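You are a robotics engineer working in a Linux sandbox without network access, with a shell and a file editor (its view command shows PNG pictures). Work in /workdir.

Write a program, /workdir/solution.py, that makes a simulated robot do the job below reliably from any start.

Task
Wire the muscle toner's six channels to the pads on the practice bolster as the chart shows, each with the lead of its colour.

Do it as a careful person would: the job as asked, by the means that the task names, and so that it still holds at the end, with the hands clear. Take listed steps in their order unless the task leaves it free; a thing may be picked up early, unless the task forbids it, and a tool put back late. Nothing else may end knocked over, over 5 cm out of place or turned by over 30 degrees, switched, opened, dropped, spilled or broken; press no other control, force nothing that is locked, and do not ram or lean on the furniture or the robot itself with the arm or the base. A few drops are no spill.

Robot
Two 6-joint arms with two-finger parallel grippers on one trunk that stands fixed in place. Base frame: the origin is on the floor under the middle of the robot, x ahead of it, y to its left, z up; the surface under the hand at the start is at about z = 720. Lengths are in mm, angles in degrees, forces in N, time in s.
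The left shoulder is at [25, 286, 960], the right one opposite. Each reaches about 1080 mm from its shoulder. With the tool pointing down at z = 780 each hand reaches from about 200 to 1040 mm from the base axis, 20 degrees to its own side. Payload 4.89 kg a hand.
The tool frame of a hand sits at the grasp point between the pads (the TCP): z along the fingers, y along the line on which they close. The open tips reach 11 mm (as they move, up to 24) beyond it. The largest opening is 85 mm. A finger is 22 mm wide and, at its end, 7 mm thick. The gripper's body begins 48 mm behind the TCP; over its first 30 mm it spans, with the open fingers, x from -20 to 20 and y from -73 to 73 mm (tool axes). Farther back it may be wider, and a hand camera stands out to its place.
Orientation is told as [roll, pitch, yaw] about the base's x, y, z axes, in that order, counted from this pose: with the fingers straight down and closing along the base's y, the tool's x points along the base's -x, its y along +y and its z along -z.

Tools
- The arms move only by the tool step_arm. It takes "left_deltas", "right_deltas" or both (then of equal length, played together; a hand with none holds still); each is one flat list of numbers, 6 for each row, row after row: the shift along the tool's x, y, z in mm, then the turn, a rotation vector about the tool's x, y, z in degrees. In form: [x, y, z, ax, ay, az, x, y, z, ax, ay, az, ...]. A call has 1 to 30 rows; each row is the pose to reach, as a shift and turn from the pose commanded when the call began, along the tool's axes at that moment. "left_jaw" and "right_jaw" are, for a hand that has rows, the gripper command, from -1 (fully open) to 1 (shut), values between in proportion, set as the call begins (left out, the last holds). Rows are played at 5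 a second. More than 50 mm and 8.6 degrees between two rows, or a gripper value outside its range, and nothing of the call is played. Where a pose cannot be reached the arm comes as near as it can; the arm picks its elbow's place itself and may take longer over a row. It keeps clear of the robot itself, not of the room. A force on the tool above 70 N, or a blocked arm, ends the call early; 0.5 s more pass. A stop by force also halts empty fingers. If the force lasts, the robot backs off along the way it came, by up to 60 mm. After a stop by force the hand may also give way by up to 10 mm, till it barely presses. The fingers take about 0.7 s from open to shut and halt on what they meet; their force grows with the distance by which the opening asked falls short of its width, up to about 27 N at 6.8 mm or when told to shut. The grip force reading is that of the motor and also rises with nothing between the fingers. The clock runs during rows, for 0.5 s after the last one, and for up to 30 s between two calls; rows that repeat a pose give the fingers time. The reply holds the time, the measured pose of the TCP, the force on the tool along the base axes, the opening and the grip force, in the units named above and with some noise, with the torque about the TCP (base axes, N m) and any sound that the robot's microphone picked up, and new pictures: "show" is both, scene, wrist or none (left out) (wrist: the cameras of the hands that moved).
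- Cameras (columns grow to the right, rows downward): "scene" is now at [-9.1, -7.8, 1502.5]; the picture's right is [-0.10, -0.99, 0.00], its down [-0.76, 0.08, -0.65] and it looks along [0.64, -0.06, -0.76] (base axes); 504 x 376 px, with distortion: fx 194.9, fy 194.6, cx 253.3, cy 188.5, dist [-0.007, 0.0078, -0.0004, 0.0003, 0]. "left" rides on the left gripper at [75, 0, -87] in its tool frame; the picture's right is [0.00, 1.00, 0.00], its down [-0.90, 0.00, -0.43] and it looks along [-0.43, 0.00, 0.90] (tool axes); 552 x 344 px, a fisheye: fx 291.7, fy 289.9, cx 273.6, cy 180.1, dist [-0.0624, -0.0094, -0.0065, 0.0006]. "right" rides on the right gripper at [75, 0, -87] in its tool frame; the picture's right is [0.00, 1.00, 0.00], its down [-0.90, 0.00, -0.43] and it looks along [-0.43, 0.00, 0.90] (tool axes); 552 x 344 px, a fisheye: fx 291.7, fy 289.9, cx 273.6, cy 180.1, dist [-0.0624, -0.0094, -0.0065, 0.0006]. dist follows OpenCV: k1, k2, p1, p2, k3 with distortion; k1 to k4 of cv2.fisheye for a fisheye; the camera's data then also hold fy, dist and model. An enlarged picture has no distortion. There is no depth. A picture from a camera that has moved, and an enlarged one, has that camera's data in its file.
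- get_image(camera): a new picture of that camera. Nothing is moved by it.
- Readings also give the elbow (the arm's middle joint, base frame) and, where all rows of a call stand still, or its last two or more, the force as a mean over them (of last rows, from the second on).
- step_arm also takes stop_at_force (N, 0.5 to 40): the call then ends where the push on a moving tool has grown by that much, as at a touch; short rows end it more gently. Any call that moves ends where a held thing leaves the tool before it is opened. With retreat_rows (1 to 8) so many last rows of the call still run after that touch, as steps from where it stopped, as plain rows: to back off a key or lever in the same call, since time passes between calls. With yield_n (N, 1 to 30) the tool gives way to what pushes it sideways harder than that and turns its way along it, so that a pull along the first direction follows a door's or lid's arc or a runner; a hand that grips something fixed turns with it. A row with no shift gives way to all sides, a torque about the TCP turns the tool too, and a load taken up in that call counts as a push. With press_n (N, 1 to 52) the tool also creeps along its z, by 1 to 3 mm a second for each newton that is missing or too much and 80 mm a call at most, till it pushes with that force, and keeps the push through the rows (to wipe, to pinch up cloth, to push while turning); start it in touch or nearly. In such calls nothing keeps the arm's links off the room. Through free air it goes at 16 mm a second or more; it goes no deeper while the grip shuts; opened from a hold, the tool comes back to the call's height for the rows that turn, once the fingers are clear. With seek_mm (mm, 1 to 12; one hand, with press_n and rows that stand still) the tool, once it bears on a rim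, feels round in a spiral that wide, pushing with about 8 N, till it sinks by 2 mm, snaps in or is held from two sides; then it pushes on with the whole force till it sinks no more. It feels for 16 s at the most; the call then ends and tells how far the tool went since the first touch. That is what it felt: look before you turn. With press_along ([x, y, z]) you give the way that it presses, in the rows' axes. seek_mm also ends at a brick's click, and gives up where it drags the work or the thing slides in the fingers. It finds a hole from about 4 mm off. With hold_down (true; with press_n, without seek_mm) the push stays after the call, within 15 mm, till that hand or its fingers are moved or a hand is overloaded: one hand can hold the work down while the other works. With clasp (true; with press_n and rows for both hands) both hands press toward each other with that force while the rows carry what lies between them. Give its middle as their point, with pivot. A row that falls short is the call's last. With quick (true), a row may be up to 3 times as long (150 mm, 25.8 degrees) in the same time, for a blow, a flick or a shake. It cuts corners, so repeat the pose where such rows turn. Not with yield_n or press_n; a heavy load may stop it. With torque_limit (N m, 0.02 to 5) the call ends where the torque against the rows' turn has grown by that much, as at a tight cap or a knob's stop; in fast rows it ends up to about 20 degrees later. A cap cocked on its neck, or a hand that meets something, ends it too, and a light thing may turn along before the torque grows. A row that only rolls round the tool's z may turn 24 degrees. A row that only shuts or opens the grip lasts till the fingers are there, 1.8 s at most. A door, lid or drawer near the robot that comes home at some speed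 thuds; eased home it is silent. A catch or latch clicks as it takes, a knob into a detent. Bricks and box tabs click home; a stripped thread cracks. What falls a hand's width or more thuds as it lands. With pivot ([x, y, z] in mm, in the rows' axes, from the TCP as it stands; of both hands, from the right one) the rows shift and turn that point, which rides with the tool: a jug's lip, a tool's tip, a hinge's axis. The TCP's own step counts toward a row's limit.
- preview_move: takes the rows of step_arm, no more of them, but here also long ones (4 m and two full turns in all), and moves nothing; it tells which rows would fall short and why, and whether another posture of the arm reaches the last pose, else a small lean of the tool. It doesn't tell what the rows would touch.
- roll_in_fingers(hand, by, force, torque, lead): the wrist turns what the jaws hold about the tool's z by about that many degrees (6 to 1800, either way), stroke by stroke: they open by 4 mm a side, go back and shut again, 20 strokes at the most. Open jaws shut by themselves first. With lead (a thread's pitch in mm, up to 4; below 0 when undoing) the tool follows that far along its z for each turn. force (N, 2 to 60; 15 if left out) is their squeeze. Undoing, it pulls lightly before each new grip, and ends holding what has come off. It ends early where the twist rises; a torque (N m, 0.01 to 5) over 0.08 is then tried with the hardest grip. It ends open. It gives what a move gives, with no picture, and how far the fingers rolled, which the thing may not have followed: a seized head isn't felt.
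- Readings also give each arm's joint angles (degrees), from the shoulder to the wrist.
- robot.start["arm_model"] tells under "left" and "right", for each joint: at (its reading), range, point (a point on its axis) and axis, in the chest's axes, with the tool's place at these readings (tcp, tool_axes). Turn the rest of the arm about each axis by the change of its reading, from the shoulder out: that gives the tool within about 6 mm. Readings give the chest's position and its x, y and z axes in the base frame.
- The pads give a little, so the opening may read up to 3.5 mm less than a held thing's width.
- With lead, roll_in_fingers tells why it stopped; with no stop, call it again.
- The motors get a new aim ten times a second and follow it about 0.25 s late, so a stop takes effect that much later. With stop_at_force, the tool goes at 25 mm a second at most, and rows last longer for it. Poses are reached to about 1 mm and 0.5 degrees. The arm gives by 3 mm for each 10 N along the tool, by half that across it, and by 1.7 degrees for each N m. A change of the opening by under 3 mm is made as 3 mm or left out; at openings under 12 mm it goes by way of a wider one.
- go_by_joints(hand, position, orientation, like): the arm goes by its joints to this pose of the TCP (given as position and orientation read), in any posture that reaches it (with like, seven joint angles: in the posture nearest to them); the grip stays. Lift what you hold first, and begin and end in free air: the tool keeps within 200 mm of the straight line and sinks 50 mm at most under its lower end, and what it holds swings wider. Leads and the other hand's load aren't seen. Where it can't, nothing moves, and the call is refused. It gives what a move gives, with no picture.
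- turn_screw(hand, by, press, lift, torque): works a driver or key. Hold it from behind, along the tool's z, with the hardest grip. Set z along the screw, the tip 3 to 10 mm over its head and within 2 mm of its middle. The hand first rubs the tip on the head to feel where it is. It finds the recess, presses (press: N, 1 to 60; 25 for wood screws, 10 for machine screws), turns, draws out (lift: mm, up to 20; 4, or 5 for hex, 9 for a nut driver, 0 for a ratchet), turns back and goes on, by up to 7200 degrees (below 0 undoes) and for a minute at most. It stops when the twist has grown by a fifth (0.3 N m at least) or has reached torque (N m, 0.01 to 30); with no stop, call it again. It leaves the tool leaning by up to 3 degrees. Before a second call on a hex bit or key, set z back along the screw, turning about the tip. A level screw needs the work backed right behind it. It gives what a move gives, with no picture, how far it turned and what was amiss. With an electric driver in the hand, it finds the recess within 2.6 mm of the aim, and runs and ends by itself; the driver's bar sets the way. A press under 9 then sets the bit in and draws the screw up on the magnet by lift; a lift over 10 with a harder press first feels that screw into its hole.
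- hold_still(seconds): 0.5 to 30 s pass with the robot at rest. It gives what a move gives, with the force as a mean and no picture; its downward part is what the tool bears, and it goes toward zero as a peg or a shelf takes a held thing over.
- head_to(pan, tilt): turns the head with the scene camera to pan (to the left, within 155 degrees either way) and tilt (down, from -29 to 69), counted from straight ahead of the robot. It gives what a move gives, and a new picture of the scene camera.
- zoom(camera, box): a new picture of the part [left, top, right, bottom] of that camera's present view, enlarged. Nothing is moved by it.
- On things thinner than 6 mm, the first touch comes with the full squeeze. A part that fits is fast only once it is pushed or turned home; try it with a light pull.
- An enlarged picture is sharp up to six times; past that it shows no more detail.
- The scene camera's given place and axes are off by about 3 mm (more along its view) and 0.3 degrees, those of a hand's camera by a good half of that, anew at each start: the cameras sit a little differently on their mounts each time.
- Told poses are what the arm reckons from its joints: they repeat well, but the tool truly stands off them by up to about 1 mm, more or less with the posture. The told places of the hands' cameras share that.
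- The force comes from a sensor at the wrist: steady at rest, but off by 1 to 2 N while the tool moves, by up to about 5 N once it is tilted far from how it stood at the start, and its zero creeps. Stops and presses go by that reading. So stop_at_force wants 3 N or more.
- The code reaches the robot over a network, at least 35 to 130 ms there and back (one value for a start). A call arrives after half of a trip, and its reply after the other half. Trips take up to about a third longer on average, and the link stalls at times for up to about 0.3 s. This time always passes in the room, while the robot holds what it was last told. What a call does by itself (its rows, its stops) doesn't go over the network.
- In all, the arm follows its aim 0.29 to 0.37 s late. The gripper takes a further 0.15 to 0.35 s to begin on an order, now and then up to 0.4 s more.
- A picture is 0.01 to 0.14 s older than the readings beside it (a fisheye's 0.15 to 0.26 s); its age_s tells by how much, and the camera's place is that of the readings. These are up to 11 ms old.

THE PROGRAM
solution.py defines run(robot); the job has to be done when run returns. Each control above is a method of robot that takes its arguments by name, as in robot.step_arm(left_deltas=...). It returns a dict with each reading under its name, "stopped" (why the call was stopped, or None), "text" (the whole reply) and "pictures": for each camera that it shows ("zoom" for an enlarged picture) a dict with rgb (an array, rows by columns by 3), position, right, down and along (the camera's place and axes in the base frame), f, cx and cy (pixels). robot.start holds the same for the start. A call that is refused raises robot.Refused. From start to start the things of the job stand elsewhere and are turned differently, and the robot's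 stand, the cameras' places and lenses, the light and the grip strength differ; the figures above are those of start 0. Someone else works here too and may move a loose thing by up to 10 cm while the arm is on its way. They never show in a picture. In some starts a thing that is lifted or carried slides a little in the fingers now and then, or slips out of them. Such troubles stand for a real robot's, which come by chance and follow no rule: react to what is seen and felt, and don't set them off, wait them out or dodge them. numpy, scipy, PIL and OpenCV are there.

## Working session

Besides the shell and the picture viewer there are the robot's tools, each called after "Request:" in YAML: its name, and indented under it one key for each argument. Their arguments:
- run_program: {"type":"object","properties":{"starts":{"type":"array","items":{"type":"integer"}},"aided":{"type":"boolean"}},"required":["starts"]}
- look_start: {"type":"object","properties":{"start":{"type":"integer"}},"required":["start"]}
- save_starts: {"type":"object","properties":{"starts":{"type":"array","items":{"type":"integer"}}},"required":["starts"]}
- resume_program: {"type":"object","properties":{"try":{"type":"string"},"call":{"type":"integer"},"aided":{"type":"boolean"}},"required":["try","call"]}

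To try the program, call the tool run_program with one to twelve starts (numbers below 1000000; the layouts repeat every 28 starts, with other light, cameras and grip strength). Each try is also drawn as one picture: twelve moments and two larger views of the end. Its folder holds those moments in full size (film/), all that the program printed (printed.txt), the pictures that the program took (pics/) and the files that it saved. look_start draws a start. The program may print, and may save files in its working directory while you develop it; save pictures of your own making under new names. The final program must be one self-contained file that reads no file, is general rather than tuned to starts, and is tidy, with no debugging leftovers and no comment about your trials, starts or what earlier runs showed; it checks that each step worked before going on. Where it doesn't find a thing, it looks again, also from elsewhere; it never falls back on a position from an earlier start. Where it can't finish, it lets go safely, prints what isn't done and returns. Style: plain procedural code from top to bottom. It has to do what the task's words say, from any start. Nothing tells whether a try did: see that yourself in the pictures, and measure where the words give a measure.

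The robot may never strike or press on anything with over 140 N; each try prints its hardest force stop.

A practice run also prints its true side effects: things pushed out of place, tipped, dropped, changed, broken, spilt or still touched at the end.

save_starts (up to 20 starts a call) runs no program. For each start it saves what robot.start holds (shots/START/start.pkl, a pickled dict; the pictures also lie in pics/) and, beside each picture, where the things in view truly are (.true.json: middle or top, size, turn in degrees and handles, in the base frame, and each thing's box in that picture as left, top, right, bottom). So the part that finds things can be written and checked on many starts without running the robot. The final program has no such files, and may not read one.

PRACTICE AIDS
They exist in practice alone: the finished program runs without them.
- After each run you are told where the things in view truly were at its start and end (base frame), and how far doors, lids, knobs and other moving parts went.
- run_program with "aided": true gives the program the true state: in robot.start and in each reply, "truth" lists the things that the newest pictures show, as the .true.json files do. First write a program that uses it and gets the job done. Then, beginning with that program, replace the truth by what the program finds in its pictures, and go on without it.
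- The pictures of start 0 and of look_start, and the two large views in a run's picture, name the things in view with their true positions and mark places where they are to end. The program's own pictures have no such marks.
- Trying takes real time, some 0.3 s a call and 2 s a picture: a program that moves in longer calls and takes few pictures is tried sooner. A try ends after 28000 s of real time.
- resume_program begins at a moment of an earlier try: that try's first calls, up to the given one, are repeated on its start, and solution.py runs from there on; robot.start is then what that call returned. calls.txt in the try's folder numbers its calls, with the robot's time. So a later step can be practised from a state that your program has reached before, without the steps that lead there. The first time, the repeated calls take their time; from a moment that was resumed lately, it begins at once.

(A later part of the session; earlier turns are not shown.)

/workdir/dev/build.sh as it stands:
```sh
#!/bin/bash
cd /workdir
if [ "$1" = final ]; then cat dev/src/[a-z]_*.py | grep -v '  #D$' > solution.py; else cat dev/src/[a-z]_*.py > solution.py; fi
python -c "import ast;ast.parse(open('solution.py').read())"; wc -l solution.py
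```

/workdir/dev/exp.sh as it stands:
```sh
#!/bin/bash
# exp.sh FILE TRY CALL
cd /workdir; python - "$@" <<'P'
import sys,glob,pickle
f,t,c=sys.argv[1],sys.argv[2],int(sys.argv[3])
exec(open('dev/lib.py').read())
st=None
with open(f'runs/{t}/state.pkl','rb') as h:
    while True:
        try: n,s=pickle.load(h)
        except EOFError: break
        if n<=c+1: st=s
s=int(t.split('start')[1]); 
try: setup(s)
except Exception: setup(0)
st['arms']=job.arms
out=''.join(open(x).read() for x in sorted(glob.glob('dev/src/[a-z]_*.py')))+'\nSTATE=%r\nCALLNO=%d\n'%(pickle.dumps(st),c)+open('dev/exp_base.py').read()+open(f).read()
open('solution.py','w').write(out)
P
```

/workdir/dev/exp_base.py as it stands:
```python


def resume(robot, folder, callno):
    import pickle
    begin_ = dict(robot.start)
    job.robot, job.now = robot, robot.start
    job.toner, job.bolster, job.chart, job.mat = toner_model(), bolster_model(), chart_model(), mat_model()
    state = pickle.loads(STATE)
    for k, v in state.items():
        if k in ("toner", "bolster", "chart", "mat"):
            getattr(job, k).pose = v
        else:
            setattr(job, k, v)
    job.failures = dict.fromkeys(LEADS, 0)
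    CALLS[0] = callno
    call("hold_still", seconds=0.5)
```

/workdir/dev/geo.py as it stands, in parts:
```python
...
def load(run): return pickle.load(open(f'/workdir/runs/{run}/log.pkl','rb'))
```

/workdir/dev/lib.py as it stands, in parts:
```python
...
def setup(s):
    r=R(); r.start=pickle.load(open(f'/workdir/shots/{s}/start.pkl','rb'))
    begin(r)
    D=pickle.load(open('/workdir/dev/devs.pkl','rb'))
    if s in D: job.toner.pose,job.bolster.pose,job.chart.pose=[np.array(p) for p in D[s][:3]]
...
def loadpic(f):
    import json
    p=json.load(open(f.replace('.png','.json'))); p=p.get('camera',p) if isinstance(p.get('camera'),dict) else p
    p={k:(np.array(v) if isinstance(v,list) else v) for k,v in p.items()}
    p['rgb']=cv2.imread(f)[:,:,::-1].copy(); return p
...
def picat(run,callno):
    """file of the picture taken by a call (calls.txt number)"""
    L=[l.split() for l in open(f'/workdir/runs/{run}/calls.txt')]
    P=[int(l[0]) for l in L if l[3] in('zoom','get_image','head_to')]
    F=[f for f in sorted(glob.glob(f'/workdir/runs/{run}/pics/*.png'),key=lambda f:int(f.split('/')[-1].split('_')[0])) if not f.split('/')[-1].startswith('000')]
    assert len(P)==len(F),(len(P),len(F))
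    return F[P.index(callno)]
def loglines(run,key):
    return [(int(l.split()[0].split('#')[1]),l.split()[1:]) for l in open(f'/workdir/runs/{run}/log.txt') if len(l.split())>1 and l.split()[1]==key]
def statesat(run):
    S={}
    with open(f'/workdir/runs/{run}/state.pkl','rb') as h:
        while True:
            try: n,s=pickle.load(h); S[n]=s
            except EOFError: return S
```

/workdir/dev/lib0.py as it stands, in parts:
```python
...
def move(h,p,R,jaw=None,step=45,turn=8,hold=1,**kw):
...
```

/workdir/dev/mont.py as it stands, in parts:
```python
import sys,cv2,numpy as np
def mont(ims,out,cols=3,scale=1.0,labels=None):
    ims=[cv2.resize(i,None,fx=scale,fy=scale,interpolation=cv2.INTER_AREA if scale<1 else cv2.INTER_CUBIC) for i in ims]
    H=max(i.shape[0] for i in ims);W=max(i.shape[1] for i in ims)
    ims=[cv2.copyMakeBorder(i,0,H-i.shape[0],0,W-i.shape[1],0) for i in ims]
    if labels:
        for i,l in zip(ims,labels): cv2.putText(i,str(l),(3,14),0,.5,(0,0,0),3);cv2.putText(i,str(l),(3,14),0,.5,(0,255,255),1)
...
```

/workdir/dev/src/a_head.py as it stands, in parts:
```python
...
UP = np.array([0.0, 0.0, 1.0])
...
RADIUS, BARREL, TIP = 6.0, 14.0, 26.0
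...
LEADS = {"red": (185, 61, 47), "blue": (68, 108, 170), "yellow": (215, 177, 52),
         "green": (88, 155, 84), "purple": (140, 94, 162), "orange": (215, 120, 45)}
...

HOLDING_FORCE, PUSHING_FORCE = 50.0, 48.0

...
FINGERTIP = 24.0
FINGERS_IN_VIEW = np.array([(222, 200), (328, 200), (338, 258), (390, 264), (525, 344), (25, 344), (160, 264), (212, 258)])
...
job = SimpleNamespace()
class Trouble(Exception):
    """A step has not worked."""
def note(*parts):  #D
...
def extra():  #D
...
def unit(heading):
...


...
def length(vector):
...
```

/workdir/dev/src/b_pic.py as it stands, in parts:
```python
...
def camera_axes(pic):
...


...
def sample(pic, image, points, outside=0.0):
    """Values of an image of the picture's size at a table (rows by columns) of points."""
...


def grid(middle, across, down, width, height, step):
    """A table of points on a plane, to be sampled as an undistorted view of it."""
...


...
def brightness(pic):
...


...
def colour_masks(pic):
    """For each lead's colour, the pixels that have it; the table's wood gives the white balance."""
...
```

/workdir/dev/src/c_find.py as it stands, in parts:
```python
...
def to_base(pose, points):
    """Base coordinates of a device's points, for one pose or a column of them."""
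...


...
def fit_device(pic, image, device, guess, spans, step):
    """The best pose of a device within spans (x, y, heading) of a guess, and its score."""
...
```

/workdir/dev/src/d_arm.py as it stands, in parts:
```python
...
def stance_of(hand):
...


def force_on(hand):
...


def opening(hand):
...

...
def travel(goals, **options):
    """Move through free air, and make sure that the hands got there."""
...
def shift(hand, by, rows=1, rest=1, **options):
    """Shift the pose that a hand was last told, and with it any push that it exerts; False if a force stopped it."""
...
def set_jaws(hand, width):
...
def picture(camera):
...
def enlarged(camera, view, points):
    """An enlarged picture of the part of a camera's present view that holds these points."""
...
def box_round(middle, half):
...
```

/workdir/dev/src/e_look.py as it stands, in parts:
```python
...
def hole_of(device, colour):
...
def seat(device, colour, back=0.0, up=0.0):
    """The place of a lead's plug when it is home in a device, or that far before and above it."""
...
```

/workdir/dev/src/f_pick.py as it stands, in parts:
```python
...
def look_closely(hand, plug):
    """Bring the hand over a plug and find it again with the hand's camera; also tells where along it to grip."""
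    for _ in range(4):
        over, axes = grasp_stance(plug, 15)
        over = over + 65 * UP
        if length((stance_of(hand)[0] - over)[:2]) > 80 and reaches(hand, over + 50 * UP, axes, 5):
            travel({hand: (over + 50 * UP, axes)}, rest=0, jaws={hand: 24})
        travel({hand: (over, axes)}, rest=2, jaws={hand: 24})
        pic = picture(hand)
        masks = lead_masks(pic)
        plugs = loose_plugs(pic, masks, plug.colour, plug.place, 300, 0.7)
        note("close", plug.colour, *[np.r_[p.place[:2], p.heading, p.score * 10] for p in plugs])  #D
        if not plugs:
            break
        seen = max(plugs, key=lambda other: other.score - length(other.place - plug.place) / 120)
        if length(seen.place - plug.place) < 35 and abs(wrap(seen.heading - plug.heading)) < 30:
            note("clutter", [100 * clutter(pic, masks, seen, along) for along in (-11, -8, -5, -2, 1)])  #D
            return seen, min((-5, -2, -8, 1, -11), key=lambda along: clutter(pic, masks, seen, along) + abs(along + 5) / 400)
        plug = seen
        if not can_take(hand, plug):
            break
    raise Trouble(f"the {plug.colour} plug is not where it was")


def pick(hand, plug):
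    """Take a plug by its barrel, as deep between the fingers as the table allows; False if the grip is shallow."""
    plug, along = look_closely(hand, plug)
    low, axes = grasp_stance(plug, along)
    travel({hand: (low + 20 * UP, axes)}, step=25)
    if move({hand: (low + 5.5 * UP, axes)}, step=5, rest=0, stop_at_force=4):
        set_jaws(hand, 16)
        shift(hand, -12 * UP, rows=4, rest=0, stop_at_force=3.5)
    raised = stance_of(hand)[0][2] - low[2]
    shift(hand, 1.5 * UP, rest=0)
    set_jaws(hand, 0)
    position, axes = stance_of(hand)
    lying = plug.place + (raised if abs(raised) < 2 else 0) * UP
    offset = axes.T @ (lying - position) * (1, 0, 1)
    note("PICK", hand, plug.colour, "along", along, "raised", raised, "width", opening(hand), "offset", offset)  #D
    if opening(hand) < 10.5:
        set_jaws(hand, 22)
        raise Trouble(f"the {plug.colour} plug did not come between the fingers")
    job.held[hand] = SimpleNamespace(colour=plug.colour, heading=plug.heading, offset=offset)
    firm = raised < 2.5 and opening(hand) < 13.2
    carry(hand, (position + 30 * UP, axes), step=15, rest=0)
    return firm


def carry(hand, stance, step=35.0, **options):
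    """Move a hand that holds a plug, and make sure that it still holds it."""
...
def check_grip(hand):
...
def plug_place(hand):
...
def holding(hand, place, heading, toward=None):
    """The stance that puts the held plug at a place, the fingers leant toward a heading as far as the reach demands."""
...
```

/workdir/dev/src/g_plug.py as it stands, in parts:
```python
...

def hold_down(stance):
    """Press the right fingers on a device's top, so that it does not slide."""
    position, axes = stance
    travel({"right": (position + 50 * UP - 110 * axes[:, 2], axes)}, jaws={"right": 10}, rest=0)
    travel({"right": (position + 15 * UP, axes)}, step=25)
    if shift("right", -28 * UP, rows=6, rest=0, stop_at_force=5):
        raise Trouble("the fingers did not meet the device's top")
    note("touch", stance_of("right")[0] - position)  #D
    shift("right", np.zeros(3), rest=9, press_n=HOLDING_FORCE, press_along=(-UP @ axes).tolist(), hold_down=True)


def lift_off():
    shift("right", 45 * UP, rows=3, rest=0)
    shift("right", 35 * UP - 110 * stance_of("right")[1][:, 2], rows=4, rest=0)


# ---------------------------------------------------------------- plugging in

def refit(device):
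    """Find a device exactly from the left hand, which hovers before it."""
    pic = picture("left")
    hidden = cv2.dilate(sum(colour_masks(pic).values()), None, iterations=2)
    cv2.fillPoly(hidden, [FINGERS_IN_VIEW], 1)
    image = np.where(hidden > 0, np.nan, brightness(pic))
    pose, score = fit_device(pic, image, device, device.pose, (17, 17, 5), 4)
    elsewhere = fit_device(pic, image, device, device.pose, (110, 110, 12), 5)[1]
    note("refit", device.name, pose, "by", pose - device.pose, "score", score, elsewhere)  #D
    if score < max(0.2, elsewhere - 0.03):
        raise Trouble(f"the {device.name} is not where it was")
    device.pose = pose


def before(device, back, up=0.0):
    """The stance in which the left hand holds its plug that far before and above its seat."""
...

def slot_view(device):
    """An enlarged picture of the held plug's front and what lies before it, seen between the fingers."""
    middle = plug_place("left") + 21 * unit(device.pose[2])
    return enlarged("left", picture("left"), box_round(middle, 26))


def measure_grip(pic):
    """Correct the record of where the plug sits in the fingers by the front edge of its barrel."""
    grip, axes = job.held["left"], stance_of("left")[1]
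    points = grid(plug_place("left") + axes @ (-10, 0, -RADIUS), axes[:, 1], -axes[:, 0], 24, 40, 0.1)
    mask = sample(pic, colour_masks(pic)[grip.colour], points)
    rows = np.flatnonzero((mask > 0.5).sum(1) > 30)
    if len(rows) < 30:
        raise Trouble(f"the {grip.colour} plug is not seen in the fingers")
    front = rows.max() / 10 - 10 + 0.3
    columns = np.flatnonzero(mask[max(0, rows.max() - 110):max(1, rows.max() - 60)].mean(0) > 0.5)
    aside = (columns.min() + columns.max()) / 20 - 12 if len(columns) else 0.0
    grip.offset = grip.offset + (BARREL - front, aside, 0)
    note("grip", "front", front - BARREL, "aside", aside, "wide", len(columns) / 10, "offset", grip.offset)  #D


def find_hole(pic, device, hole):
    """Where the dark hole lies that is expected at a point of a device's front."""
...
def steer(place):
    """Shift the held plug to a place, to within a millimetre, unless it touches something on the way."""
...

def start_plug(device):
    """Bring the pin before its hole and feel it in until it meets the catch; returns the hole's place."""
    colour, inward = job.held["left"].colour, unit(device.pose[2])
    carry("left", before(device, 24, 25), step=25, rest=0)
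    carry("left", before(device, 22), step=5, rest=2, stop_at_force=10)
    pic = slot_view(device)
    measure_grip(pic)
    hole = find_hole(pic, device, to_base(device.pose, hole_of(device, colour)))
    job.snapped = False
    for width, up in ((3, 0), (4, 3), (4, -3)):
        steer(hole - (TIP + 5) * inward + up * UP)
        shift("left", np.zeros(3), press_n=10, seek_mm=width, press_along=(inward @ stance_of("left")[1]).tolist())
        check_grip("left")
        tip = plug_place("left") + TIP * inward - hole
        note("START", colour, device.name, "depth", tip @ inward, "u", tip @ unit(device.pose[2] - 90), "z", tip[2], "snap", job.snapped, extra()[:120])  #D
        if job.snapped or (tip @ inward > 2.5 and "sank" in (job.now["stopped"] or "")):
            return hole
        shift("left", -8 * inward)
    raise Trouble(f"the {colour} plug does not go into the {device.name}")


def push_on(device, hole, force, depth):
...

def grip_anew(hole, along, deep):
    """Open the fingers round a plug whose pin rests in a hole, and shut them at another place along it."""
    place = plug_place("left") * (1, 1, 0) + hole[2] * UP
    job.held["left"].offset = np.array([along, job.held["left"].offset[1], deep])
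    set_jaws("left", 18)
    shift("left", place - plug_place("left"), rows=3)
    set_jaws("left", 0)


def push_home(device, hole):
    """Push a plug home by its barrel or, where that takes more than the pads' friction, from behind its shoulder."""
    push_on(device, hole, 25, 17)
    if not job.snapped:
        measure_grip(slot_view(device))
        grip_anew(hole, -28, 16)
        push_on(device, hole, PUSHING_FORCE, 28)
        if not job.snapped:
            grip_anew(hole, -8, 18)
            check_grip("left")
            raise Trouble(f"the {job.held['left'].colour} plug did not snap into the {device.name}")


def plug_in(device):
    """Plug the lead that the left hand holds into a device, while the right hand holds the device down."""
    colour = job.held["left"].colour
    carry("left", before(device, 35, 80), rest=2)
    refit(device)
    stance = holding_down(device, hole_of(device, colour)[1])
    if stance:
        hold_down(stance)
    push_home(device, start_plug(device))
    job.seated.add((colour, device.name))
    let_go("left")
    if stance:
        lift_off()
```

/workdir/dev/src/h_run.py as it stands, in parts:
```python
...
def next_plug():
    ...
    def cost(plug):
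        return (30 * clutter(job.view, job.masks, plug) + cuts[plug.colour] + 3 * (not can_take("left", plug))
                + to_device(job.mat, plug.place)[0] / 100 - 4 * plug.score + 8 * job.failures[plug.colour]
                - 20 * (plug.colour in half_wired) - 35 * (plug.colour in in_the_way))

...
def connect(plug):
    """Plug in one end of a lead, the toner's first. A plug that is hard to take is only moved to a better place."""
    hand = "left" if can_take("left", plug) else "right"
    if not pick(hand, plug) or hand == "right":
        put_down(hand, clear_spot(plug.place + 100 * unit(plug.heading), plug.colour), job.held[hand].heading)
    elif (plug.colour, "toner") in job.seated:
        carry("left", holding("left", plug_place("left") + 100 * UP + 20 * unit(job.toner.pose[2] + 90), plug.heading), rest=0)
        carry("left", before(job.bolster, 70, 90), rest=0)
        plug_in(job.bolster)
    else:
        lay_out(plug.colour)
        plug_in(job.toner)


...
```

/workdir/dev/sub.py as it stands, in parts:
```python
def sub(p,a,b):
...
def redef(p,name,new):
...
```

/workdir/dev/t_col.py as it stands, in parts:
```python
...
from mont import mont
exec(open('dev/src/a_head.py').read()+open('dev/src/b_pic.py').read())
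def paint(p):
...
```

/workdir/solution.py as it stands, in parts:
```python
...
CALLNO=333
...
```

View /workdir/v/a.png

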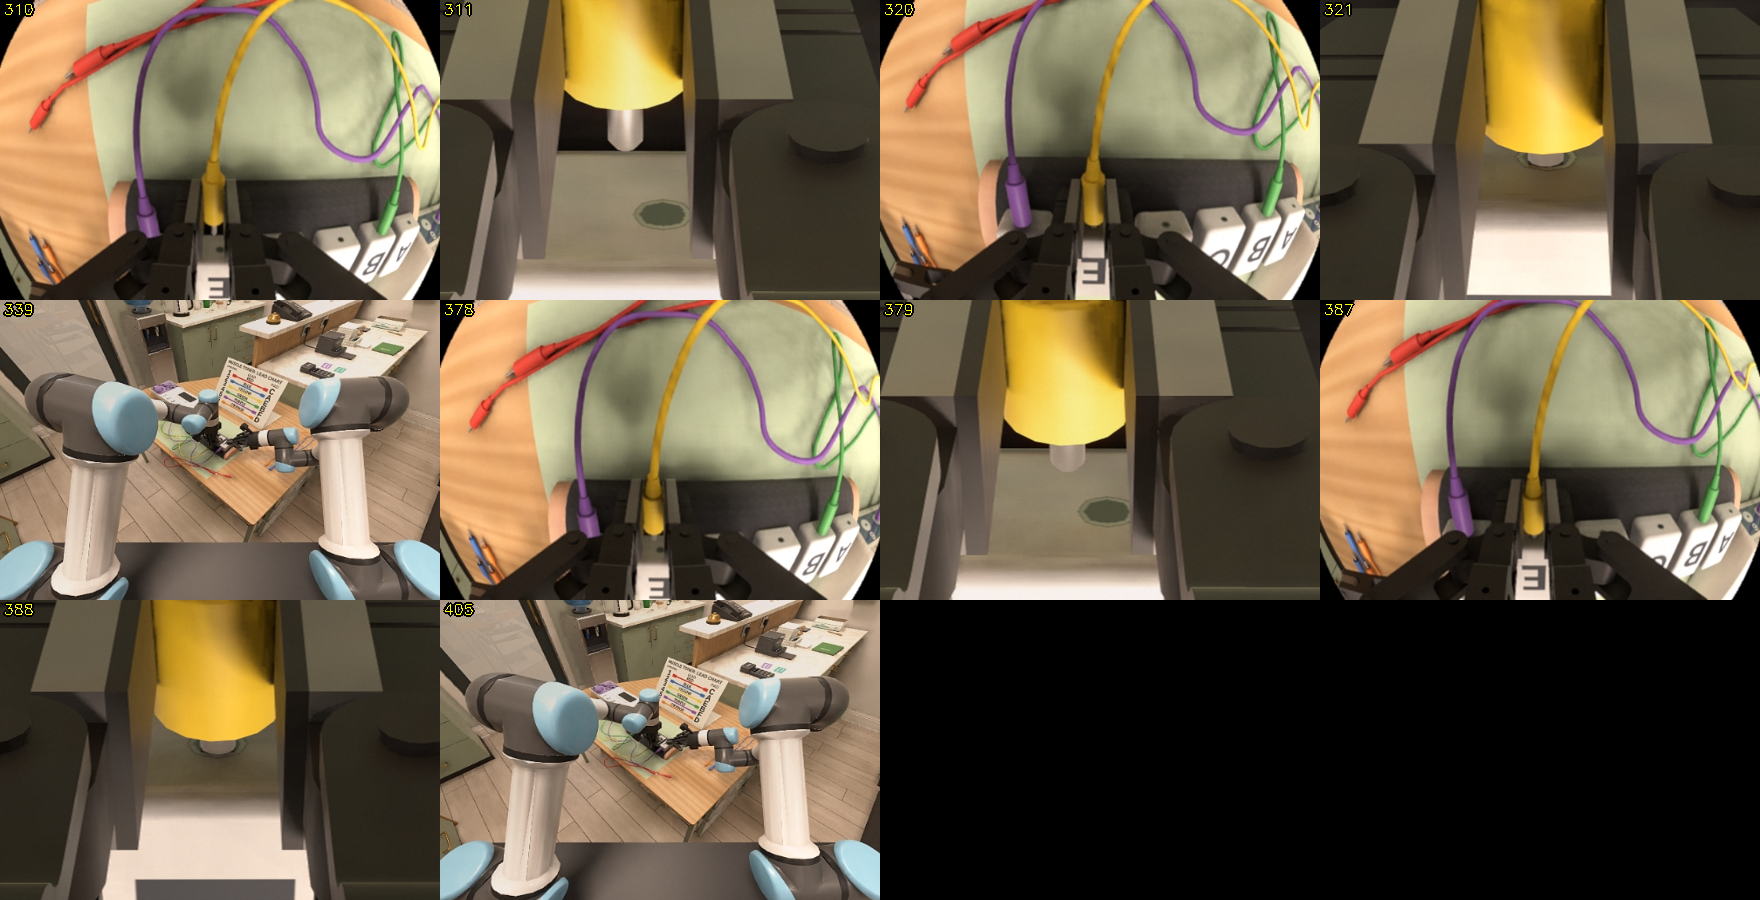

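```bash
cd /workdir; cat > dev/t_push.py <<'E'
import re,sys,numpy as np
def vec(s): return np.array(eval(s))
for run in sys.argv[1:]:
    L=open(f'/workdir/runs/{run}/log.txt').read().split('\n')
    h=0; buf=[]
    for l in L:
        m=re.search(r'refit \w+ (\[.*?\])',l)
        if m: h=np.radians(vec(m.group(1))[2]); i=np.array([np.cos(h),np.sin(h),0]); u=np.array([np.sin(h),-np.cos(h),0])
        m=re.search(r'shift left (\[.*?\]) at (\[.*?\]) F (\[.*?\]) w (\S+)',l)
        if m and h:
            by,at,F=[vec(x) for x in m.groups()[:3]]
            if abs(by@i-2.5)<.15 and abs(by[2])<.01: buf.append('%.0f,%.0f,%.0f'%(-F@i,F@u,F[2]))
        if ' HOME ' in l:
            w=l.split()
            if w[4]=='0.0' or float(w[6])<10: print(run[9:],w[0].split('#')[1],w[2][0],w[3],'snap' if w[4]=='1.0' else 'NO','w',w[6],' '.join(buf[-6:]))
            buf=[]
E
python dev/t_push.py 029_start{4,5,6,8,9,10}
```

```text
5 165 b -23.0 NO w 12.0 13,-1,0 12,-3,-4 12,-3,-4 12,-3,-5 10,-3,-7 13,-3,-4
5 477 t 107.5 NO w 12.0 8,-0,-0 16,1,1 24,4,3 27,5,3
5 489 t 107.5 snap w 7.6 5,2,2 12,1,2 17,2,2 22,2,2 17,-0,0
6 335 b -23.0 NO w 12.0 7,3,0 12,2,0 9,1,-3 11,0,-1 8,-0,-6 9,-1,-5
6 348 b -23.0 NO w 8.1 7,2,0 12,2,1 13,1,2 13,1,4 14,-1,3 12,-1,1
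6 403 b -23.0 NO w 12.0 22,-1,4 23,0,1 25,1,2 24,0,0 23,1,-2 21,0,-2
6 417 b -23.0 snap w 8.1 8,0,0 13,1,-0 18,2,1 24,1,2 32,2,3 26,1,4
8 299 t -107.5 NO w 12.0 8,2,-1 18,5,2 22,4,3 22,3,-1 25,3,-1
8 309 t -107.5 snap w 7.6 7,-1,-1 14,0,0 19,-0,0 19,-1,-1
9 45 t 21.5 NO w 12.2 9,4,2 15,3,4 23,5,4 27,7,3
9 349 b -23.0 NO w 11.9 11,1,2 19,3,3 25,1,5 31,2,6
9 356 b -23.0 NO w 0.0 
9 496 b -115.0 NO w 12.2 7,1,1 16,4,3 23,5,5 30,5,6
9 517 b -115.0 NO w 12.2 27,4,6 26,4,7 26,4,7 26,4,5 26,4,5 27,4,4
9 569 b -115.0 NO w 11.9 8,1,1 15,1,2 22,4,3 29,5,4
10 46 t 21.5 NO w 12.2 10,1,3 14,2,4 20,3,4 27,5,5
10 57 t 21.5 snap w 7.6 6,2,1 13,2,1 17,2,1 17,3,1
10 217 b 115.0 NO w 11.9 11,1,4 15,1,4 18,1,3 26,1,6
10 317 b 69.0 NO w 11.9 9,-1,2 18,-1,3 25,1,5 33,1,6
10 332 b 69.0 NO w 7.6 17,0,3 27,1,5 33,1,7 39,0,7 48,1,9 50,0,9
10 384 b 69.0 NO w 11.9 8,-0,2 15,1,5 25,1,6
10 399 b 69.0 NO w 7.9 14,1,2 22,1,3 30,1,5 37,-1,6 43,1,8 49,1,8
10 455 t 107.5 NO w 11.9 8,2,-0 14,2,0 23,4,3 28,4,2
10 467 t 107.5 snap w 7.2 7,2,1 13,1,2 20,2,2 21,3,2 21,1,-0
10 617 b -23.0 NO w 11.9 10,-1,2 18,-1,4 24,2,5 33,2,6
10 626 b -23.0 snap w 7.6 8,3,2 13,2,2 14,1,1
```

```bash
cd /workdir; cat > dev/x.py <<'E'
exec(open('/workdir/dev/lib.py').read())
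setup(1)
out={'toner':[],'bolster':[]}
for s in (4,5,6,8,9,10):
    run=f'029_start{s}'; SS=statesat(run)
    for c,l in loglines(run,'refit'):
        pic=loadpic(picat(run,c)); S=SS[c]; job.toner.pose=S['toner']; job.bolster.pose=S['bolster']; d=getattr(job,l[1])
        hidden = cv2.dilate(sum(colour_masks(pic).values()), None, iterations=2); cv2.fillPoly(hidden, [FINGERS_IN_VIEW], 1)
        image = np.where(hidden > 0, np.nan, brightness(pic))
        pose,score=fit_device(pic,image,d,d.pose,(17,17,5),4)
        off=max(fit_device(pic,image,d,pose+np.r_[k*44*unit(pose[2]+90)[:2],0],(17,17,5),4)[1] for k in (-1,1))
        flag=''
        if score-off<0.06:
            e=fit_device(pic,image,d,d.pose,(110,110,12),5); flag=' <%d/%d hole u %.0f else %s %.2f>'%(s,c,hole_of(d,S['held']['left'].colour)[1] if not setattr(job,'wiring',S['wiring']) else 0,np.round(e[0]-pose),e[1])
        out[l[1]].append('%.2f/%.2f'%(score,off)+flag)
for k,v in out.items(): print(k,' '.join(v))
E
time python dev/x.py
```

```text
toner 0.43/0.36 0.45/0.44 <4/115 hole u -108 else [ 0. -0.  0.] 0.45> 0.42/0.34 0.32/0.25 0.31/0.26 <4/365 hole u -22 else [ 0.  0. -0.] 0.32> 0.34/0.27 0.46/0.30 0.46/0.48 <5/110 hole u -108 else [-34. -27.   0.] 0.47> 0.44/0.32 0.43/0.29 0.41/0.24 0.40/0.32 0.43/0.29 0.42/0.26 0.36/0.29 0.44/0.41 <6/278 hole u -108 else [-0.  0. -0.] 0.44> 0.37/0.32 <6/449 hole u -64 else [-0. -0.  0.] 0.37> 0.39/0.23 0.40/0.30 0.40/0.30 0.38/0.32 0.41/0.42 <8/284 hole u -108 else [-30. -31.  -0.] 0.42> 0.37/0.28 0.39/0.30 0.40/0.27 0.39/0.25 0.39/0.32 0.39/0.37 <9/290 hole u -108 else [-0.  0.  0.] 0.39> 0.38/0.25 0.36/0.28 0.44/0.30 0.44/0.47 <10/128 hole u -108 else [-30. -30.  -0.] 0.47> 0.43/0.32 0.41/0.27 0.38/0.32 <10/441 hole u 108 else [ 0.  0. -0.] 0.38> 0.39/0.41 <10/498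 hole u -108 else [-31. -30.  -0.] 0.41> 0.38/0.29
bolster 0.48/0.33 0.44/0.28 0.44/0.37 0.38/0.33 <4/320 hole u -69 else [-0.  0.  0.] 0.38> 0.40/0.33 0.45/0.36 0.55/0.42 0.53/0.37 0.54/0.46 0.52/0.42 0.54/0.42 0.47/0.31 0.51/0.42 0.49/0.38 0.48/0.33 0.47/0.30 0.43/0.29 0.41/0.32 0.48/0.35 0.48/0.39 0.43/0.37 <8/201 hole u -69 else [0. 0. 0.] 0.43> 0.47/0.40 0.45/0.30 0.47/0.39 0.42/0.27 0.51/0.40 0.52/0.44 0.50/0.37 0.45/0.30 0.11/0.15 <9/408 hole u -23 else [-23.  17. -14.] 0.20> 0.46/0.39 0.45/0.38 0.45/0.38 0.50/0.38 0.49/0.42 0.49/0.37 0.51/0.38 0.50/0.34 0.45/0.30 0.13/0.17 <10/652 hole u 69 else [ 3. 17. -8.] 0.22>
real	0m52.685s
user	0m52.107s
sys	0m0.590s
```

```bash
cd /workdir; cat > dev/x.py <<'E'
exec(open('/workdir/dev/lib.py').read())
setup(1)
rows=pickle.load(open('dev/tilt_rows.pkl','rb'))
rows.sort(key=lambda r:(r['dev'],-r['z']))
def tool_of(p):
    C=np.array([[0,1,0],[-0.90,0,-0.43],[-0.43,0,0.90]]); C/=length(C)[:,None]
    A=camera_axes(p).T@C
    return p['position']-A@[75,0,-87],A
def barrel_front(pic, points, colour):
    hue = np.array(LEADS[colour]) - np.mean(LEADS[colour])
    vivid = np.sqrt(np.maximum(sample(pic, pic["rgb"].astype(np.float32), points) @ hue / (hue @ hue), 0)).astype(np.float32)
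    ahead, aside = np.mgrid[-50:16, -40:41] * 0.2
    off = np.hypot(aside, np.maximum(ahead + 5.7, 0))
    inside, rim = (off < 5.7) & (off>3), (off > 5.9) & (off < 7.5) & (ahead > -5.7)
    _, score, _, (column, row) = cv2.minMaxLoc(cv2.matchTemplate(vivid, np.float32(inside / inside.sum() - rim / rim.sum()), cv2.TM_CCORR))
    return row+50,column+40,score
ims=[];lab=[]
SS={}
for r in rows:
    p=loadpic(r['f1']); t,A=tool_of(p); z=loadpic(r['f2'])
    if r['run'] not in SS: SS[r['run']]=statesat(r['run'])
    S=SS[r['run']][r['call']]
    off=S['held']['left'].offset
    pts=grid(t+A@(off+(-14,0,-6)),A[:,1],-A[:,0],24,48,0.2)
    row,col,sc=barrel_front(z,pts,r['colour'])
    im=sample(z,z['rgb'],pts)[:,:,::-1].copy()
    cv2.circle(im,(col,row-28),28,(255,255,255),1)
    ims.append(im[50:]);lab.append('%.1f %.2f'%((row-120)*.2,sc))
mont(ims[:72],'v/a.png',12,1,lab[:72])
E
python dev/x.py
```

```text
(no output)
```

View /workdir/v/a.png

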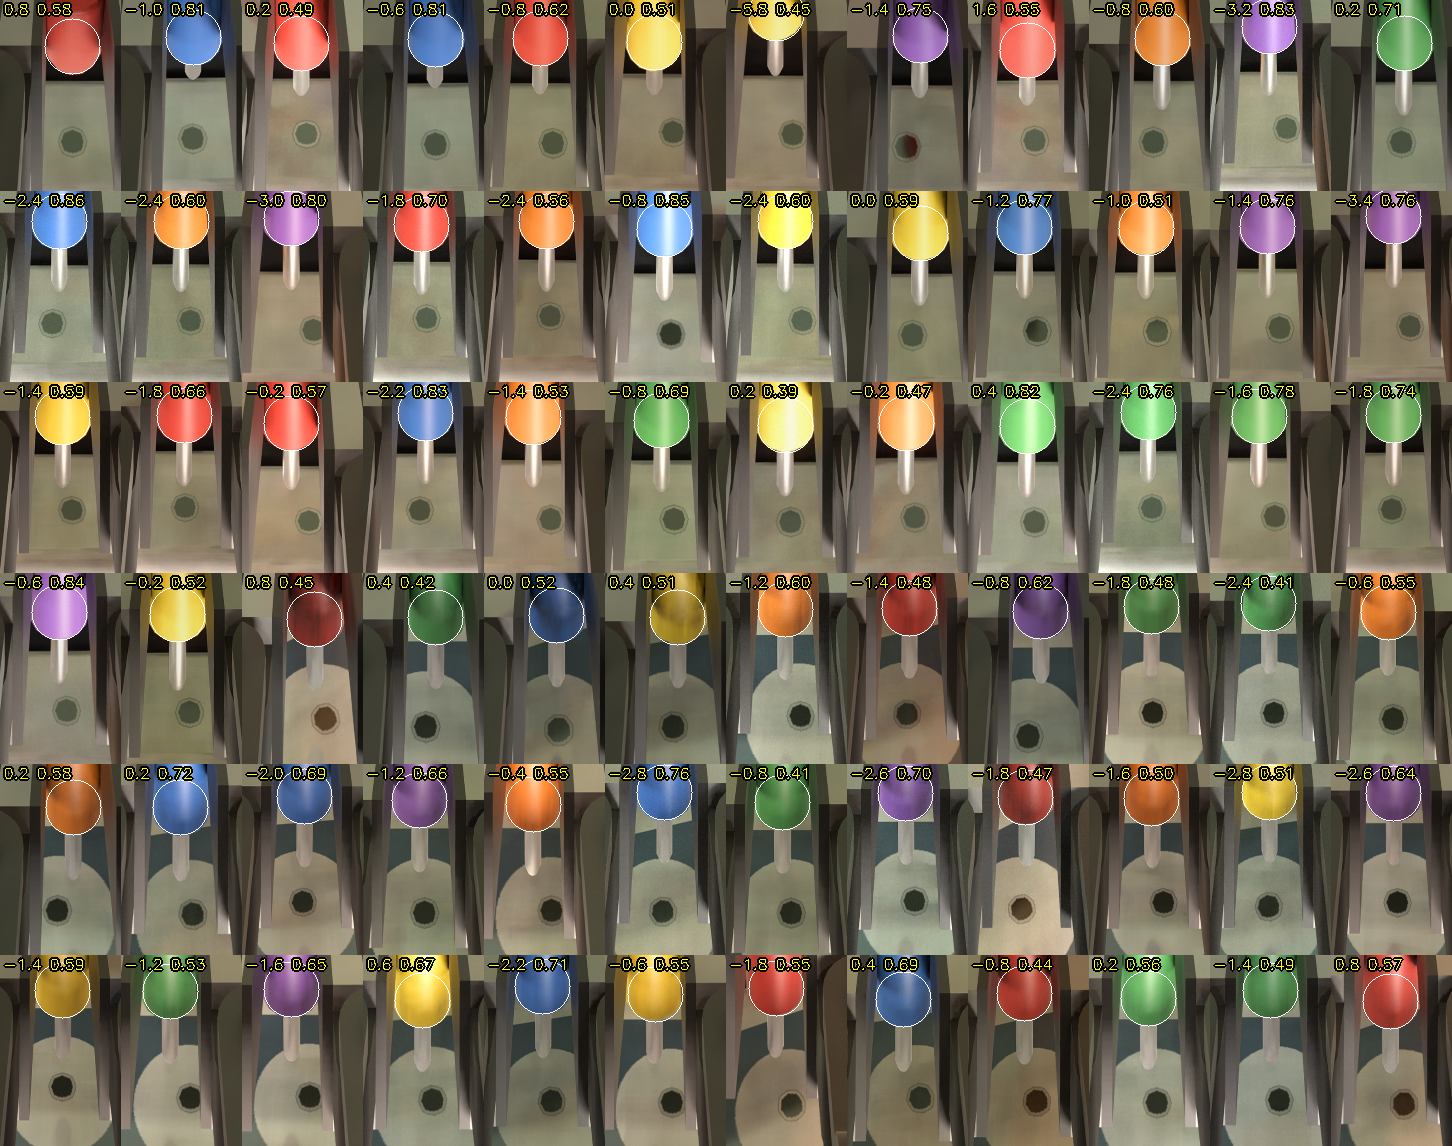

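```bash
cd /workdir; cp -r dev/src dev/src_v2; cat > /tmp/ed.py <<'E'
import sys; sys.path.insert(0,'/workdir/dev')
from sub import *
g='g_plug.py'
redef(g,'hold_down','''
def hold_down(stance):
    """Press the right fingers on a device's top, so that it does not slide."""
    position, axes = stance
    travel({"right": (position + 50 * UP - 110 * axes[:, 2], axes)}, jaws={"right": 10}, rest=0)
    travel({"right": (position + 15 * UP, axes)}, step=25)
    if shift("right", -28 * UP, rows=6, rest=0, stop_at_force=5):
        raise Trouble("the fingers did not meet the device's top")
    note("touch", stance_of("right")[0] - position)  #D
    for _ in range(3):
        for share in (0.6, 1.0):
            shift("right", np.zeros(3), rest=6, press_n=share * HOLDING_FORCE, press_along=(-UP @ axes).tolist(), hold_down=True)
        if force_on("right")[2] > 0.75 * HOLDING_FORCE:
            return
    raise Trouble("the device could not be held down")
''')
redef(g,'refit','''
def refit(device):
    """Find a device exactly from the left hand, which hovers before it; False if it stands somewhere else by now."""
    pic = picture("left")
    hidden = cv2.dilate(sum(colour_masks(pic).values()), None, iterations=2)
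    cv2.fillPoly(hidden, [FINGERS_IN_VIEW], 1)
    image = np.where(hidden > 0, np.nan, brightness(pic))
    near, score = fit_device(pic, image, device, device.pose, (17, 17, 5), 4)
    far, rival = fit_device(pic, image, device, device.pose, (110, 110, 15), 5)
    note("refit", device.name, near, "by", near - device.pose, "score", score, rival)  #D
    if max(score, rival) < 0.22:
        raise Trouble(f"the {device.name} is not where it was")
    device.pose = far if rival > score + 0.03 else near
    return device.pose is near
''')
redef(g,'before','''
def before(device, back, up=0.0, aside=0.0, tilt=0.0):
    """The stance that has the held plug that far before, above and beside its seat, with its pin raised by an angle."""
    grip = job.held["left"]
    _, axes = holding("left", seat(device, grip.colour, -5, 50), device.pose[2], device.pose[2] + 90)
    axes = axes @ Rotation.from_euler("y", -tilt, degrees=True).as_matrix()
    return seat(device, grip.colour, back, up) + aside * unit(device.pose[2] - 90) - axes @ grip.offset, axes


def approach(device):
    """Bring the held plug before a device, far enough from the row's first hole to see all of it, and find it exactly."""
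    aside = max(0, -22 - hole_of(device, job.held["left"].colour)[1]) if device is job.toner else 0
    for _ in range(3):
        carry("left", before(device, 35, 80, aside), rest=2)
        if refit(device):
            return
    raise Trouble(f"the {device.name} could not be made out")
''')
redef(g,'slot_view','''
def slot_view(ahead):
    """An enlarged picture of what lies that far ahead of the held plug's middle, seen between the fingers."""
    middle = plug_place("left") - ahead * stance_of("left")[1][:, 0]
    return enlarged("left", picture("left"), box_round(middle, 26))


def barrel_front(pic):
    """The top of the held barrel's round front in a picture from the left hand."""
    grip, axes = job.held["left"], stance_of("left")[1]
    points = grid(plug_place("left") - axes @ (BARREL - 4, 0, RADIUS), axes[:, 1], -axes[:, 0], 24, 40, 0.2)
    hue = LEADS[grip.colour] - np.mean(LEADS[grip.colour])
    vivid = np.sqrt(np.maximum(sample(pic, pic["rgb"], points) @ hue / (hue @ hue), 0))
    ahead, aside = np.mgrid[-50:16, -40:41] * 0.2
    off = np.hypot(aside, np.maximum(ahead + 5.7, 0))
    inside, rim = (off > 3) & (off < 5.7), (off > 5.9) & (off < 7.5) & (ahead > -5.7)
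    scores = cv2.matchTemplate(np.float32(vivid), np.float32(inside / inside.sum() - rim / rim.sum()), cv2.TM_CCORR)
    _, score, _, (column, row) = cv2.minMaxLoc(scores)
    note("front", (row + 50) * 0.2 - 24, (column + 40) * 0.2 - 12, "score", score)  #D
    if score < 0.15:
        raise Trouble(f"the {grip.colour} plug is not seen in the fingers")
    return points[row + 50, column + 40]


def pin_showing(pic, front):
    """How much of the pin shows beyond the barrel's front against a dark ground."""
    axes = stance_of("left")[1]
    strip = sample(pic, brightness(pic), grid(front - 7.5 * axes[:, 0], axes[:, 1], -axes[:, 0], 8, 14, 0.2))
    contrast = strip[:, 15:26].mean(1) - np.minimum(strip[:, :8].mean(1), strip[:, -8:].mean(1))
    return 0.5 + 0.2 * np.cumsum(contrast - 0.3).argmax()
''')
redef(g,'measure_grip','''
def measure_grip(device):
    """See how the plug sits in the fingers: the further its pin hangs down, the less of it shows beyond the barrel."""
    grip, axes = job.held["left"], before(device, 0)[1]
    hole = hole_of(device, grip.colour)
    dark = hole + ((0, -21.5 * np.sign(hole[1]), 4) if device is job.toner else (-10, 0, -30))
    carry("left", (to_base(device.pose, dark) - axes @ (grip.offset + (-50, 0, 31)), axes), step=15, rest=2)
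    pic = slot_view(18)
    front = barrel_front(pic)
    pin = pin_showing(pic, front)
    tilt = (9.0 - pin) / 0.35 if pin > 1 else 32.0
    grip.tilt = max(tilt, -12) if abs(tilt) > 4 else 0.0
    sin, cos = np.sin(np.radians(grip.tilt)), np.cos(np.radians(grip.tilt))
    raised = max(0, 15 * sin - 5 * cos, -24 * sin)
    position, axes = stance_of("left")
    grip.offset = (front - position) @ axes + (BARREL * cos + RADIUS * sin + raised, 0, RADIUS * cos - BARREL * sin - raised)
    note("GRIP", "pin", pin, "tilt", grip.tilt, "offset", grip.offset)  #D
''')
redef(g,'start_plug','''
def start_plug(device):
    """Bring the pin level before its hole and feel it in until it meets the catch; returns the hole's place."""
    grip, inward = job.held["left"], unit(device.pose[2])
    carry("left", before(device, 22), step=8, rest=2, stop_at_force=10)
    hole = find_hole(slot_view(30), device, to_base(device.pose, hole_of(device, grip.colour)))
    if grip.tilt:
        carry("left", before(device, 24, tilt=grip.tilt), stop_at_force=10)
    job.snapped = False
    for width, up in ((3, 0), (4, 3), (4, -3)):
        steer(hole - (TIP + 5) * inward + up * UP)
        grip.load = force_on("left")
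        shift("left", np.zeros(3), press_n=10, seek_mm=width, press_along=(inward @ stance_of("left")[1]).tolist())
        check_grip("left")
        tip = plug_place("left") + TIP * inward - hole
        note("START", grip.colour, device.name, "depth", tip @ inward, "u", tip @ unit(device.pose[2] - 90), "z", tip[2], "snap", job.snapped, extra()[:120])  #D
        if job.snapped or (tip @ inward > 2.5 and "sank" in (job.now["stopped"] or "")):
            return hole
        shift("left", -8 * inward)
    raise Trouble(f"the {grip.colour} plug does not go into the {device.name}")
''')
redef(g,'push_on','''
def push_on(device, hole, force, depth, rocking=()):
    """Push a started plug on, giving way to its sides, until it snaps in or up to a force or a depth of its pin."""
    grip, inward, rocking = job.held["left"], unit(device.pose[2]), list(rocking)
    pushes = []  #D
    for _ in range(25):
        position, axes = stance_of("left")
        felt = force_on("left") - grip.load
        push = -felt @ inward
        pushes.append("%.0f,%.0f,%.0f/%.1f" % (push, felt @ unit(device.pose[2] - 90), felt[2], (plug_place("left") - hole) @ inward + TIP))  #D
        if (job.snapped or (push > force and not rocking) or (plug_place("left") - hole) @ inward + TIP > depth
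                or (position + axes @ (-11, 0, FINGERTIP) - hole) @ inward > 0 or opening("left") < 3):
            break
        shift("left", rocking.pop(0) if push > force else 2.5 * inward + 0.15 * (felt + push * inward))
    note("HOME", device.name, hole_of(device, grip.colour)[1], job.snapped, "w", opening("left"), *pushes)  #D
    for _ in range(4):
        felt = force_on("left") - grip.load
        if length(felt) > 7:
            shift("left", felt / 5)
''')
redef(g,'grip_anew','''
def grip_anew(device, place, along, deep):
    """Open the fingers round a plug whose pin rests in a hole, and shut them upright at another place along it."""
    grip, axes = job.held["left"], before(device, 0)[1]
    grip.offset = np.array([along, grip.offset[1], deep])
    set_jaws("left", 18)
    move({"left": (place - axes @ grip.offset, axes)}, step=10, rest=2)
    grip.load = force_on("left")
    set_jaws("left", 0)
''')
redef(g,'push_home','''
def push_home(device, hole):
    """Push a plug home by its barrel or, where that takes more than the pads' friction, from behind its shoulder."""
    place, side = plug_place("left") * (1, 1, 0) + hole[2] * UP, unit(device.pose[2] - 90)
    push_on(device, hole, 32, 17)
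    if not job.snapped:
        grip_anew(device, place, -28, 16)
        push_on(device, hole, PUSHING_FORCE, 28, [-3 * UP, 6 * UP, -3 * UP, 1.5 * side, -3 * side, 1.5 * side - 4 * UP])
    if not job.snapped:
        grip_anew(device, place, -8, 18)
        check_grip("left")
        raise Trouble(f"the {job.held['left'].colour} plug did not snap into the {device.name}")
''')
sub(g,'''    carry("left", before(device, 35, 80), rest=2)
    refit(device)
    stance = holding_down''','''    approach(device)
    measure_grip(device)
    stance = holding_down''')
f='f_pick.py'
sub(f,'''    travel({hand: (low + 20 * UP, axes)}, step=25)
    if move({hand: (low + 5.5 * UP, axes)}, step=5, rest=0, stop_at_force=4):
        set_jaws(hand, 16)
        shift(hand, -12 * UP, rows=4, rest=0, stop_at_force=3.5)
''','''    touch = min(3.5 + 2 * job.failures[plug.colour], 9)
    travel({hand: (low + 20 * UP, axes)}, step=25, jaws={hand: 21})
    move({hand: (low + 5.5 * UP, axes)}, step=5, rest=0, stop_at_force=touch)
    set_jaws(hand, 16)
    shift(hand, (low[2] - 6 - stance_of(hand)[0][2]) * UP, rows=4, rest=0, stop_at_force=touch)
''')
sub(f,'carry(hand, (position + 30 * UP, axes), step=15, rest=0)','carry(hand, (position + 30 * UP, axes), step=15, rest=0, stop_at_force=SNAG)')
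sub('a_head.py','HOLDING_FORCE, PUSHING_FORCE = 50.0, 48.0','HOLDING_FORCE, PUSHING_FORCE = 50.0, 45.0\n# A pull that tells of a caught cord.\nSNAG = 6.0')
h='h_run.py'
sub(h,'''plug.heading), rest=0)
        carry("left", before(job.bolster, 70, 90), rest=0)''','''plug.heading),
              rest=0, stop_at_force=SNAG)
        carry("left", before(job.bolster, 70, 90), rest=0, stop_at_force=SNAG)''')
sub(h,'- 20 * (plug.colour in half_wired) - 35 * (plug.colour in in_the_way))','- 45 * (plug.colour in half_wired) - 60 * (plug.colour in in_the_way))')
E
python /tmp/ed.py && dev/build.sh; awk -F'[# ]' '$2>=296 && $2<=310' runs/029_start10/log.txt | cut -c1-110; sed -n '296,304p' runs/029_start10/calls.txt | cut -c1-60;  awk -F'[# ]' '$2>=326 && $2<=336' runs/029_start9/log.txt | cut -c1-110
```

```text
1206 solution.py
546#296   shift left [-0.0, -0.0, -12.0] at [474.8, 16.4, 744.8] F [-0.4, -0.2, 0.2] w 15.5 stopped in row 4 (
547#297   shift left [0.0, 0.0, 1.5] at [475.1, 16.4, 746.3] F [-0.7, -0.3, 0.0] w 15.5 
549#298   shift left [0.0, 0.0, 0.0] at [475.1, 16.4, 746.3] F [-0.4, -0.1, 0.1] w 11.9 
549#298 PICK left yellow along -5.0 raised 0.8 width 11.9 offset [-5.0, -0.0, 19.5]
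550#299   move left [475.0, 16.0, 776.0] off [-0.3, -0.1, 0.5] [-0.0, 0.0, -124.0] F [-0.3, 0.0, -0.6] w 11.9 
552#300   move left [489.0, 30.0, 877.0] off [0.1, 0.8, 0.3] [-0.0, -0.0, -128.0] F [-0.7, -0.3, -0.2] w 11.9 
554#301   move left [590.0, 92.0, 885.0] off [0.1, 0.2, -0.5] [0.0, -0.0, -45.0] F [-0.7, 0.0, -0.5] w 12.2 j7
556#302   move left [615.0, 67.0, 875.0] off [0.1, -0.4, 0.0] [0.0, 0.0, -45.0] F [-0.5, 0.1, -0.1] w 12.2 j7 
556#303 refit bolster [701.5, 78.7, -44.6] by [0.0, 1.0, 0.3] score 0.49 0.49
560#304   move right [606.0, -131.0, 916.0] off [-0.6, 0.6, 0.6] [-0.0, 60.0, -112.0] F [-0.7, 2.0, 0.3] w 9.4
562#305   move right [640.0, -42.0, 826.0] off [0.3, -0.1, -0.0] [0.0, 60.0, -111.0] F [-0.3, 2.2, 0.1] w 9.4 
563#306   shift right [-0.0, -0.0, -28.0] at [640.6, -42.0, 809.9] F [-0.3, 2.1, 0.0] w 9.4 stopped in row 6 (
563#306 touch [0.5, 0.0, -0.6]
566#307   shift right [0.0, 0.0, 0.0] at [640.3, -44.8, 807.1] F [-3.9, -1.7, 49.6] w 9.4 
568#308   move left [622.0, 60.0, 820.0] off [0.7, -0.3, -0.4] [0.0, 0.0, -45.0] F [-0.7, 0.1, 0.1] w 11.9 j7 
570#309   move left [624.0, 58.0, 795.0] off [0.1, 0.0, -0.3] [0.0, -0.0, -44.0] F [-0.5, 0.1, 0.1] w 11.9 j7 
296 546.4 s step_arm
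297 547.3 s step_arm
298 549.2 s step_arm
299 550.3 s step_arm
300 551.6 s step_arm
301 554.5 s step_arm
302 556.0 s step_arm
303 556.0 s get_image
304 559.5 s step_arm
615#326   shift left [-0.0, -0.0, -12.0] at [590.4, 98.0, 744.3] F [-0.6, -0.1, 0.2] w 16.1 stopped in row 4 (
616#327   shift left [0.0, 0.0, 1.5] at [590.4, 98.0, 745.2] F [-0.9, -0.7, -0.6] w 16.1 
617#328   shift left [0.0, 0.0, 0.0] at [590.4, 98.0, 745.2] F [-0.7, -0.5, -0.5] w 11.9 
617#328 PICK left red along -5.0 raised 0.3 width 11.9 offset [-4.8, 0.0, 18.9]
618#329   move left [590.0, 98.0, 775.0] off [-0.3, 0.2, 0.7] [-0.0, -0.0, -136.0] F [-0.8, -0.6, -0.6] w 11.9
620#330   move left [606.0, 110.0, 876.0] off [-0.0, -0.1, -0.3] [0.0, 0.0, -152.0] F [0.0, -0.8, -1.8] w 11.9
623#331   move left [676.0, 193.0, 884.0] off [0.0, 0.0, 0.2] [-0.0, -0.0, -41.0] F [-1.0, -0.5, -0.9] w 11.9 
625#332   move left [703.0, 170.0, 874.0] off [-0.3, 0.2, -0.2] [0.0, 0.0, -41.0] F [-0.3, 0.7, -0.3] w 11.9 j
625#333 refit bolster [731.2, 119.8, -40.7] by [3.0, 2.8, 0.2] score 0.45 0.45
629#334   move right [644.0, -94.0, 916.0] off [-1.0, 0.6, 0.8] [-0.0, 60.0, -110.0] F [2.8, 3.3, 4.5] w 9.4 j
631#335   move right [677.0, -5.0, 826.0] off [1.1, 0.1, -0.6] [0.0, 60.0, -110.0] F [2.6, 3.1, 4.5] w 9.4 j7 
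632#336   shift right [-0.0, -0.0, -28.0] at [678.5, -5.3, 809.1] F [2.8, 3.1, 4.5] w 9.4 stopped in row 6 (ri
632#336 touch [1.0, -0.7, -1.4]
```

```bash
cd /workdir; sed -i 's/jaws={hand: 24}/jaws={hand: 21}/; s/step=25, jaws={hand: 21})/step=25)/' dev/src/f_pick.py; cat > dev/e10.py <<'E'
def run(robot):
    resume(robot, "", CALLNO)
    try:
        plug_in(job.bolster)
    except Trouble as t:
        note("TROUBLE", str(t))
    picture("scene")
E
dev/exp.sh dev/e10.py 029_start9 333
```

```text
(no output)
```

Request:
resume_program:
  try: "029_start9"
  call: 333

```text
start 9: the program ran to its end; ended at 673 s after 35 calls; force stops 2, the hardest at 70 N; side effects: none; picture: runs/031_start9/film.png
truly, at the start (base frame, mm): red toner lead middle [685.0, -246.0, 724.0]; red toner plug middle [585.0, -71.0, 726.0], turned 32.0 degrees; red toner plug middle [603.0, -132.0, 726.0], turned 36.0 degrees; blue toner lead middle [669.0, -321.0, 723.0]; blue toner plug middle [534.0, -174.0, 726.0], turned 44.0 degrees; blue toner plug middle [560.0, -229.0, 726.0], turned 45.0 degrees; yellow toner lead middle [838.0, -219.0, 722.0]; yellow toner plug middle [679.0, -95.0, 726.0], turned 55.0 degrees; yellow toner plug middle [716.0, -147.0, 726.0], turned 55.0 degrees; green toner lead middle [588.0, -300.0, 722.0]; green toner plug middle [436.0, -171.0, 726.0], turned 65.0 degrees; green toner plug middle [481.0, -215.0, 726.0], turned 65.0 degrees; purple toner lead middle [792.0, -292.0, 722.0]; purple toner plug middle [657.0, -142.0, 726.0], turned 45.0 degrees; purple toner plug middle [684.0, -199.0, 726.0], turned 45.0 degrees; orange toner lead middle [749.0, -311.0, 726.0]
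truly, at the end (base frame, mm): red toner lead middle [809.0, 356.0, 735.0]; red toner plug middle [737.0, 145.0, 776.0], turned -130.0 degrees; blue toner lead middle [693.0, -280.0, 723.0]; blue toner plug middle [518.0, -185.0, 726.0], turned 70.0 degrees; blue toner plug middle [556.0, -234.0, 726.0], turned 64.0 degrees; yellow toner lead middle [755.0, 281.0, 743.0]; yellow toner plug middle [988.0, 365.0, 756.0], turned -138.0 degrees; yellow toner plug middle [678.0, 76.0, 776.0], turned -130.0 degrees; green toner lead middle [782.0, 290.0, 734.0]; green toner plug middle [957.0, 335.0, 756.0], turned -138.0 degrees; green toner plug middle [768.0, 179.0, 776.0], turned -131.0 degrees; purple toner lead middle [791.0, -292.0, 722.0]; purple toner plug middle [656.0, -142.0, 726.0], turned 45.0 degrees; orange toner lead middle [694.0, 254.0, 754.0]; orange toner plug middle [892.0, 279.0, 756.0], turned 42.0 degrees; orange toner plug middle [708.0, 110.0, 776.0], turned -131.0 degrees
```

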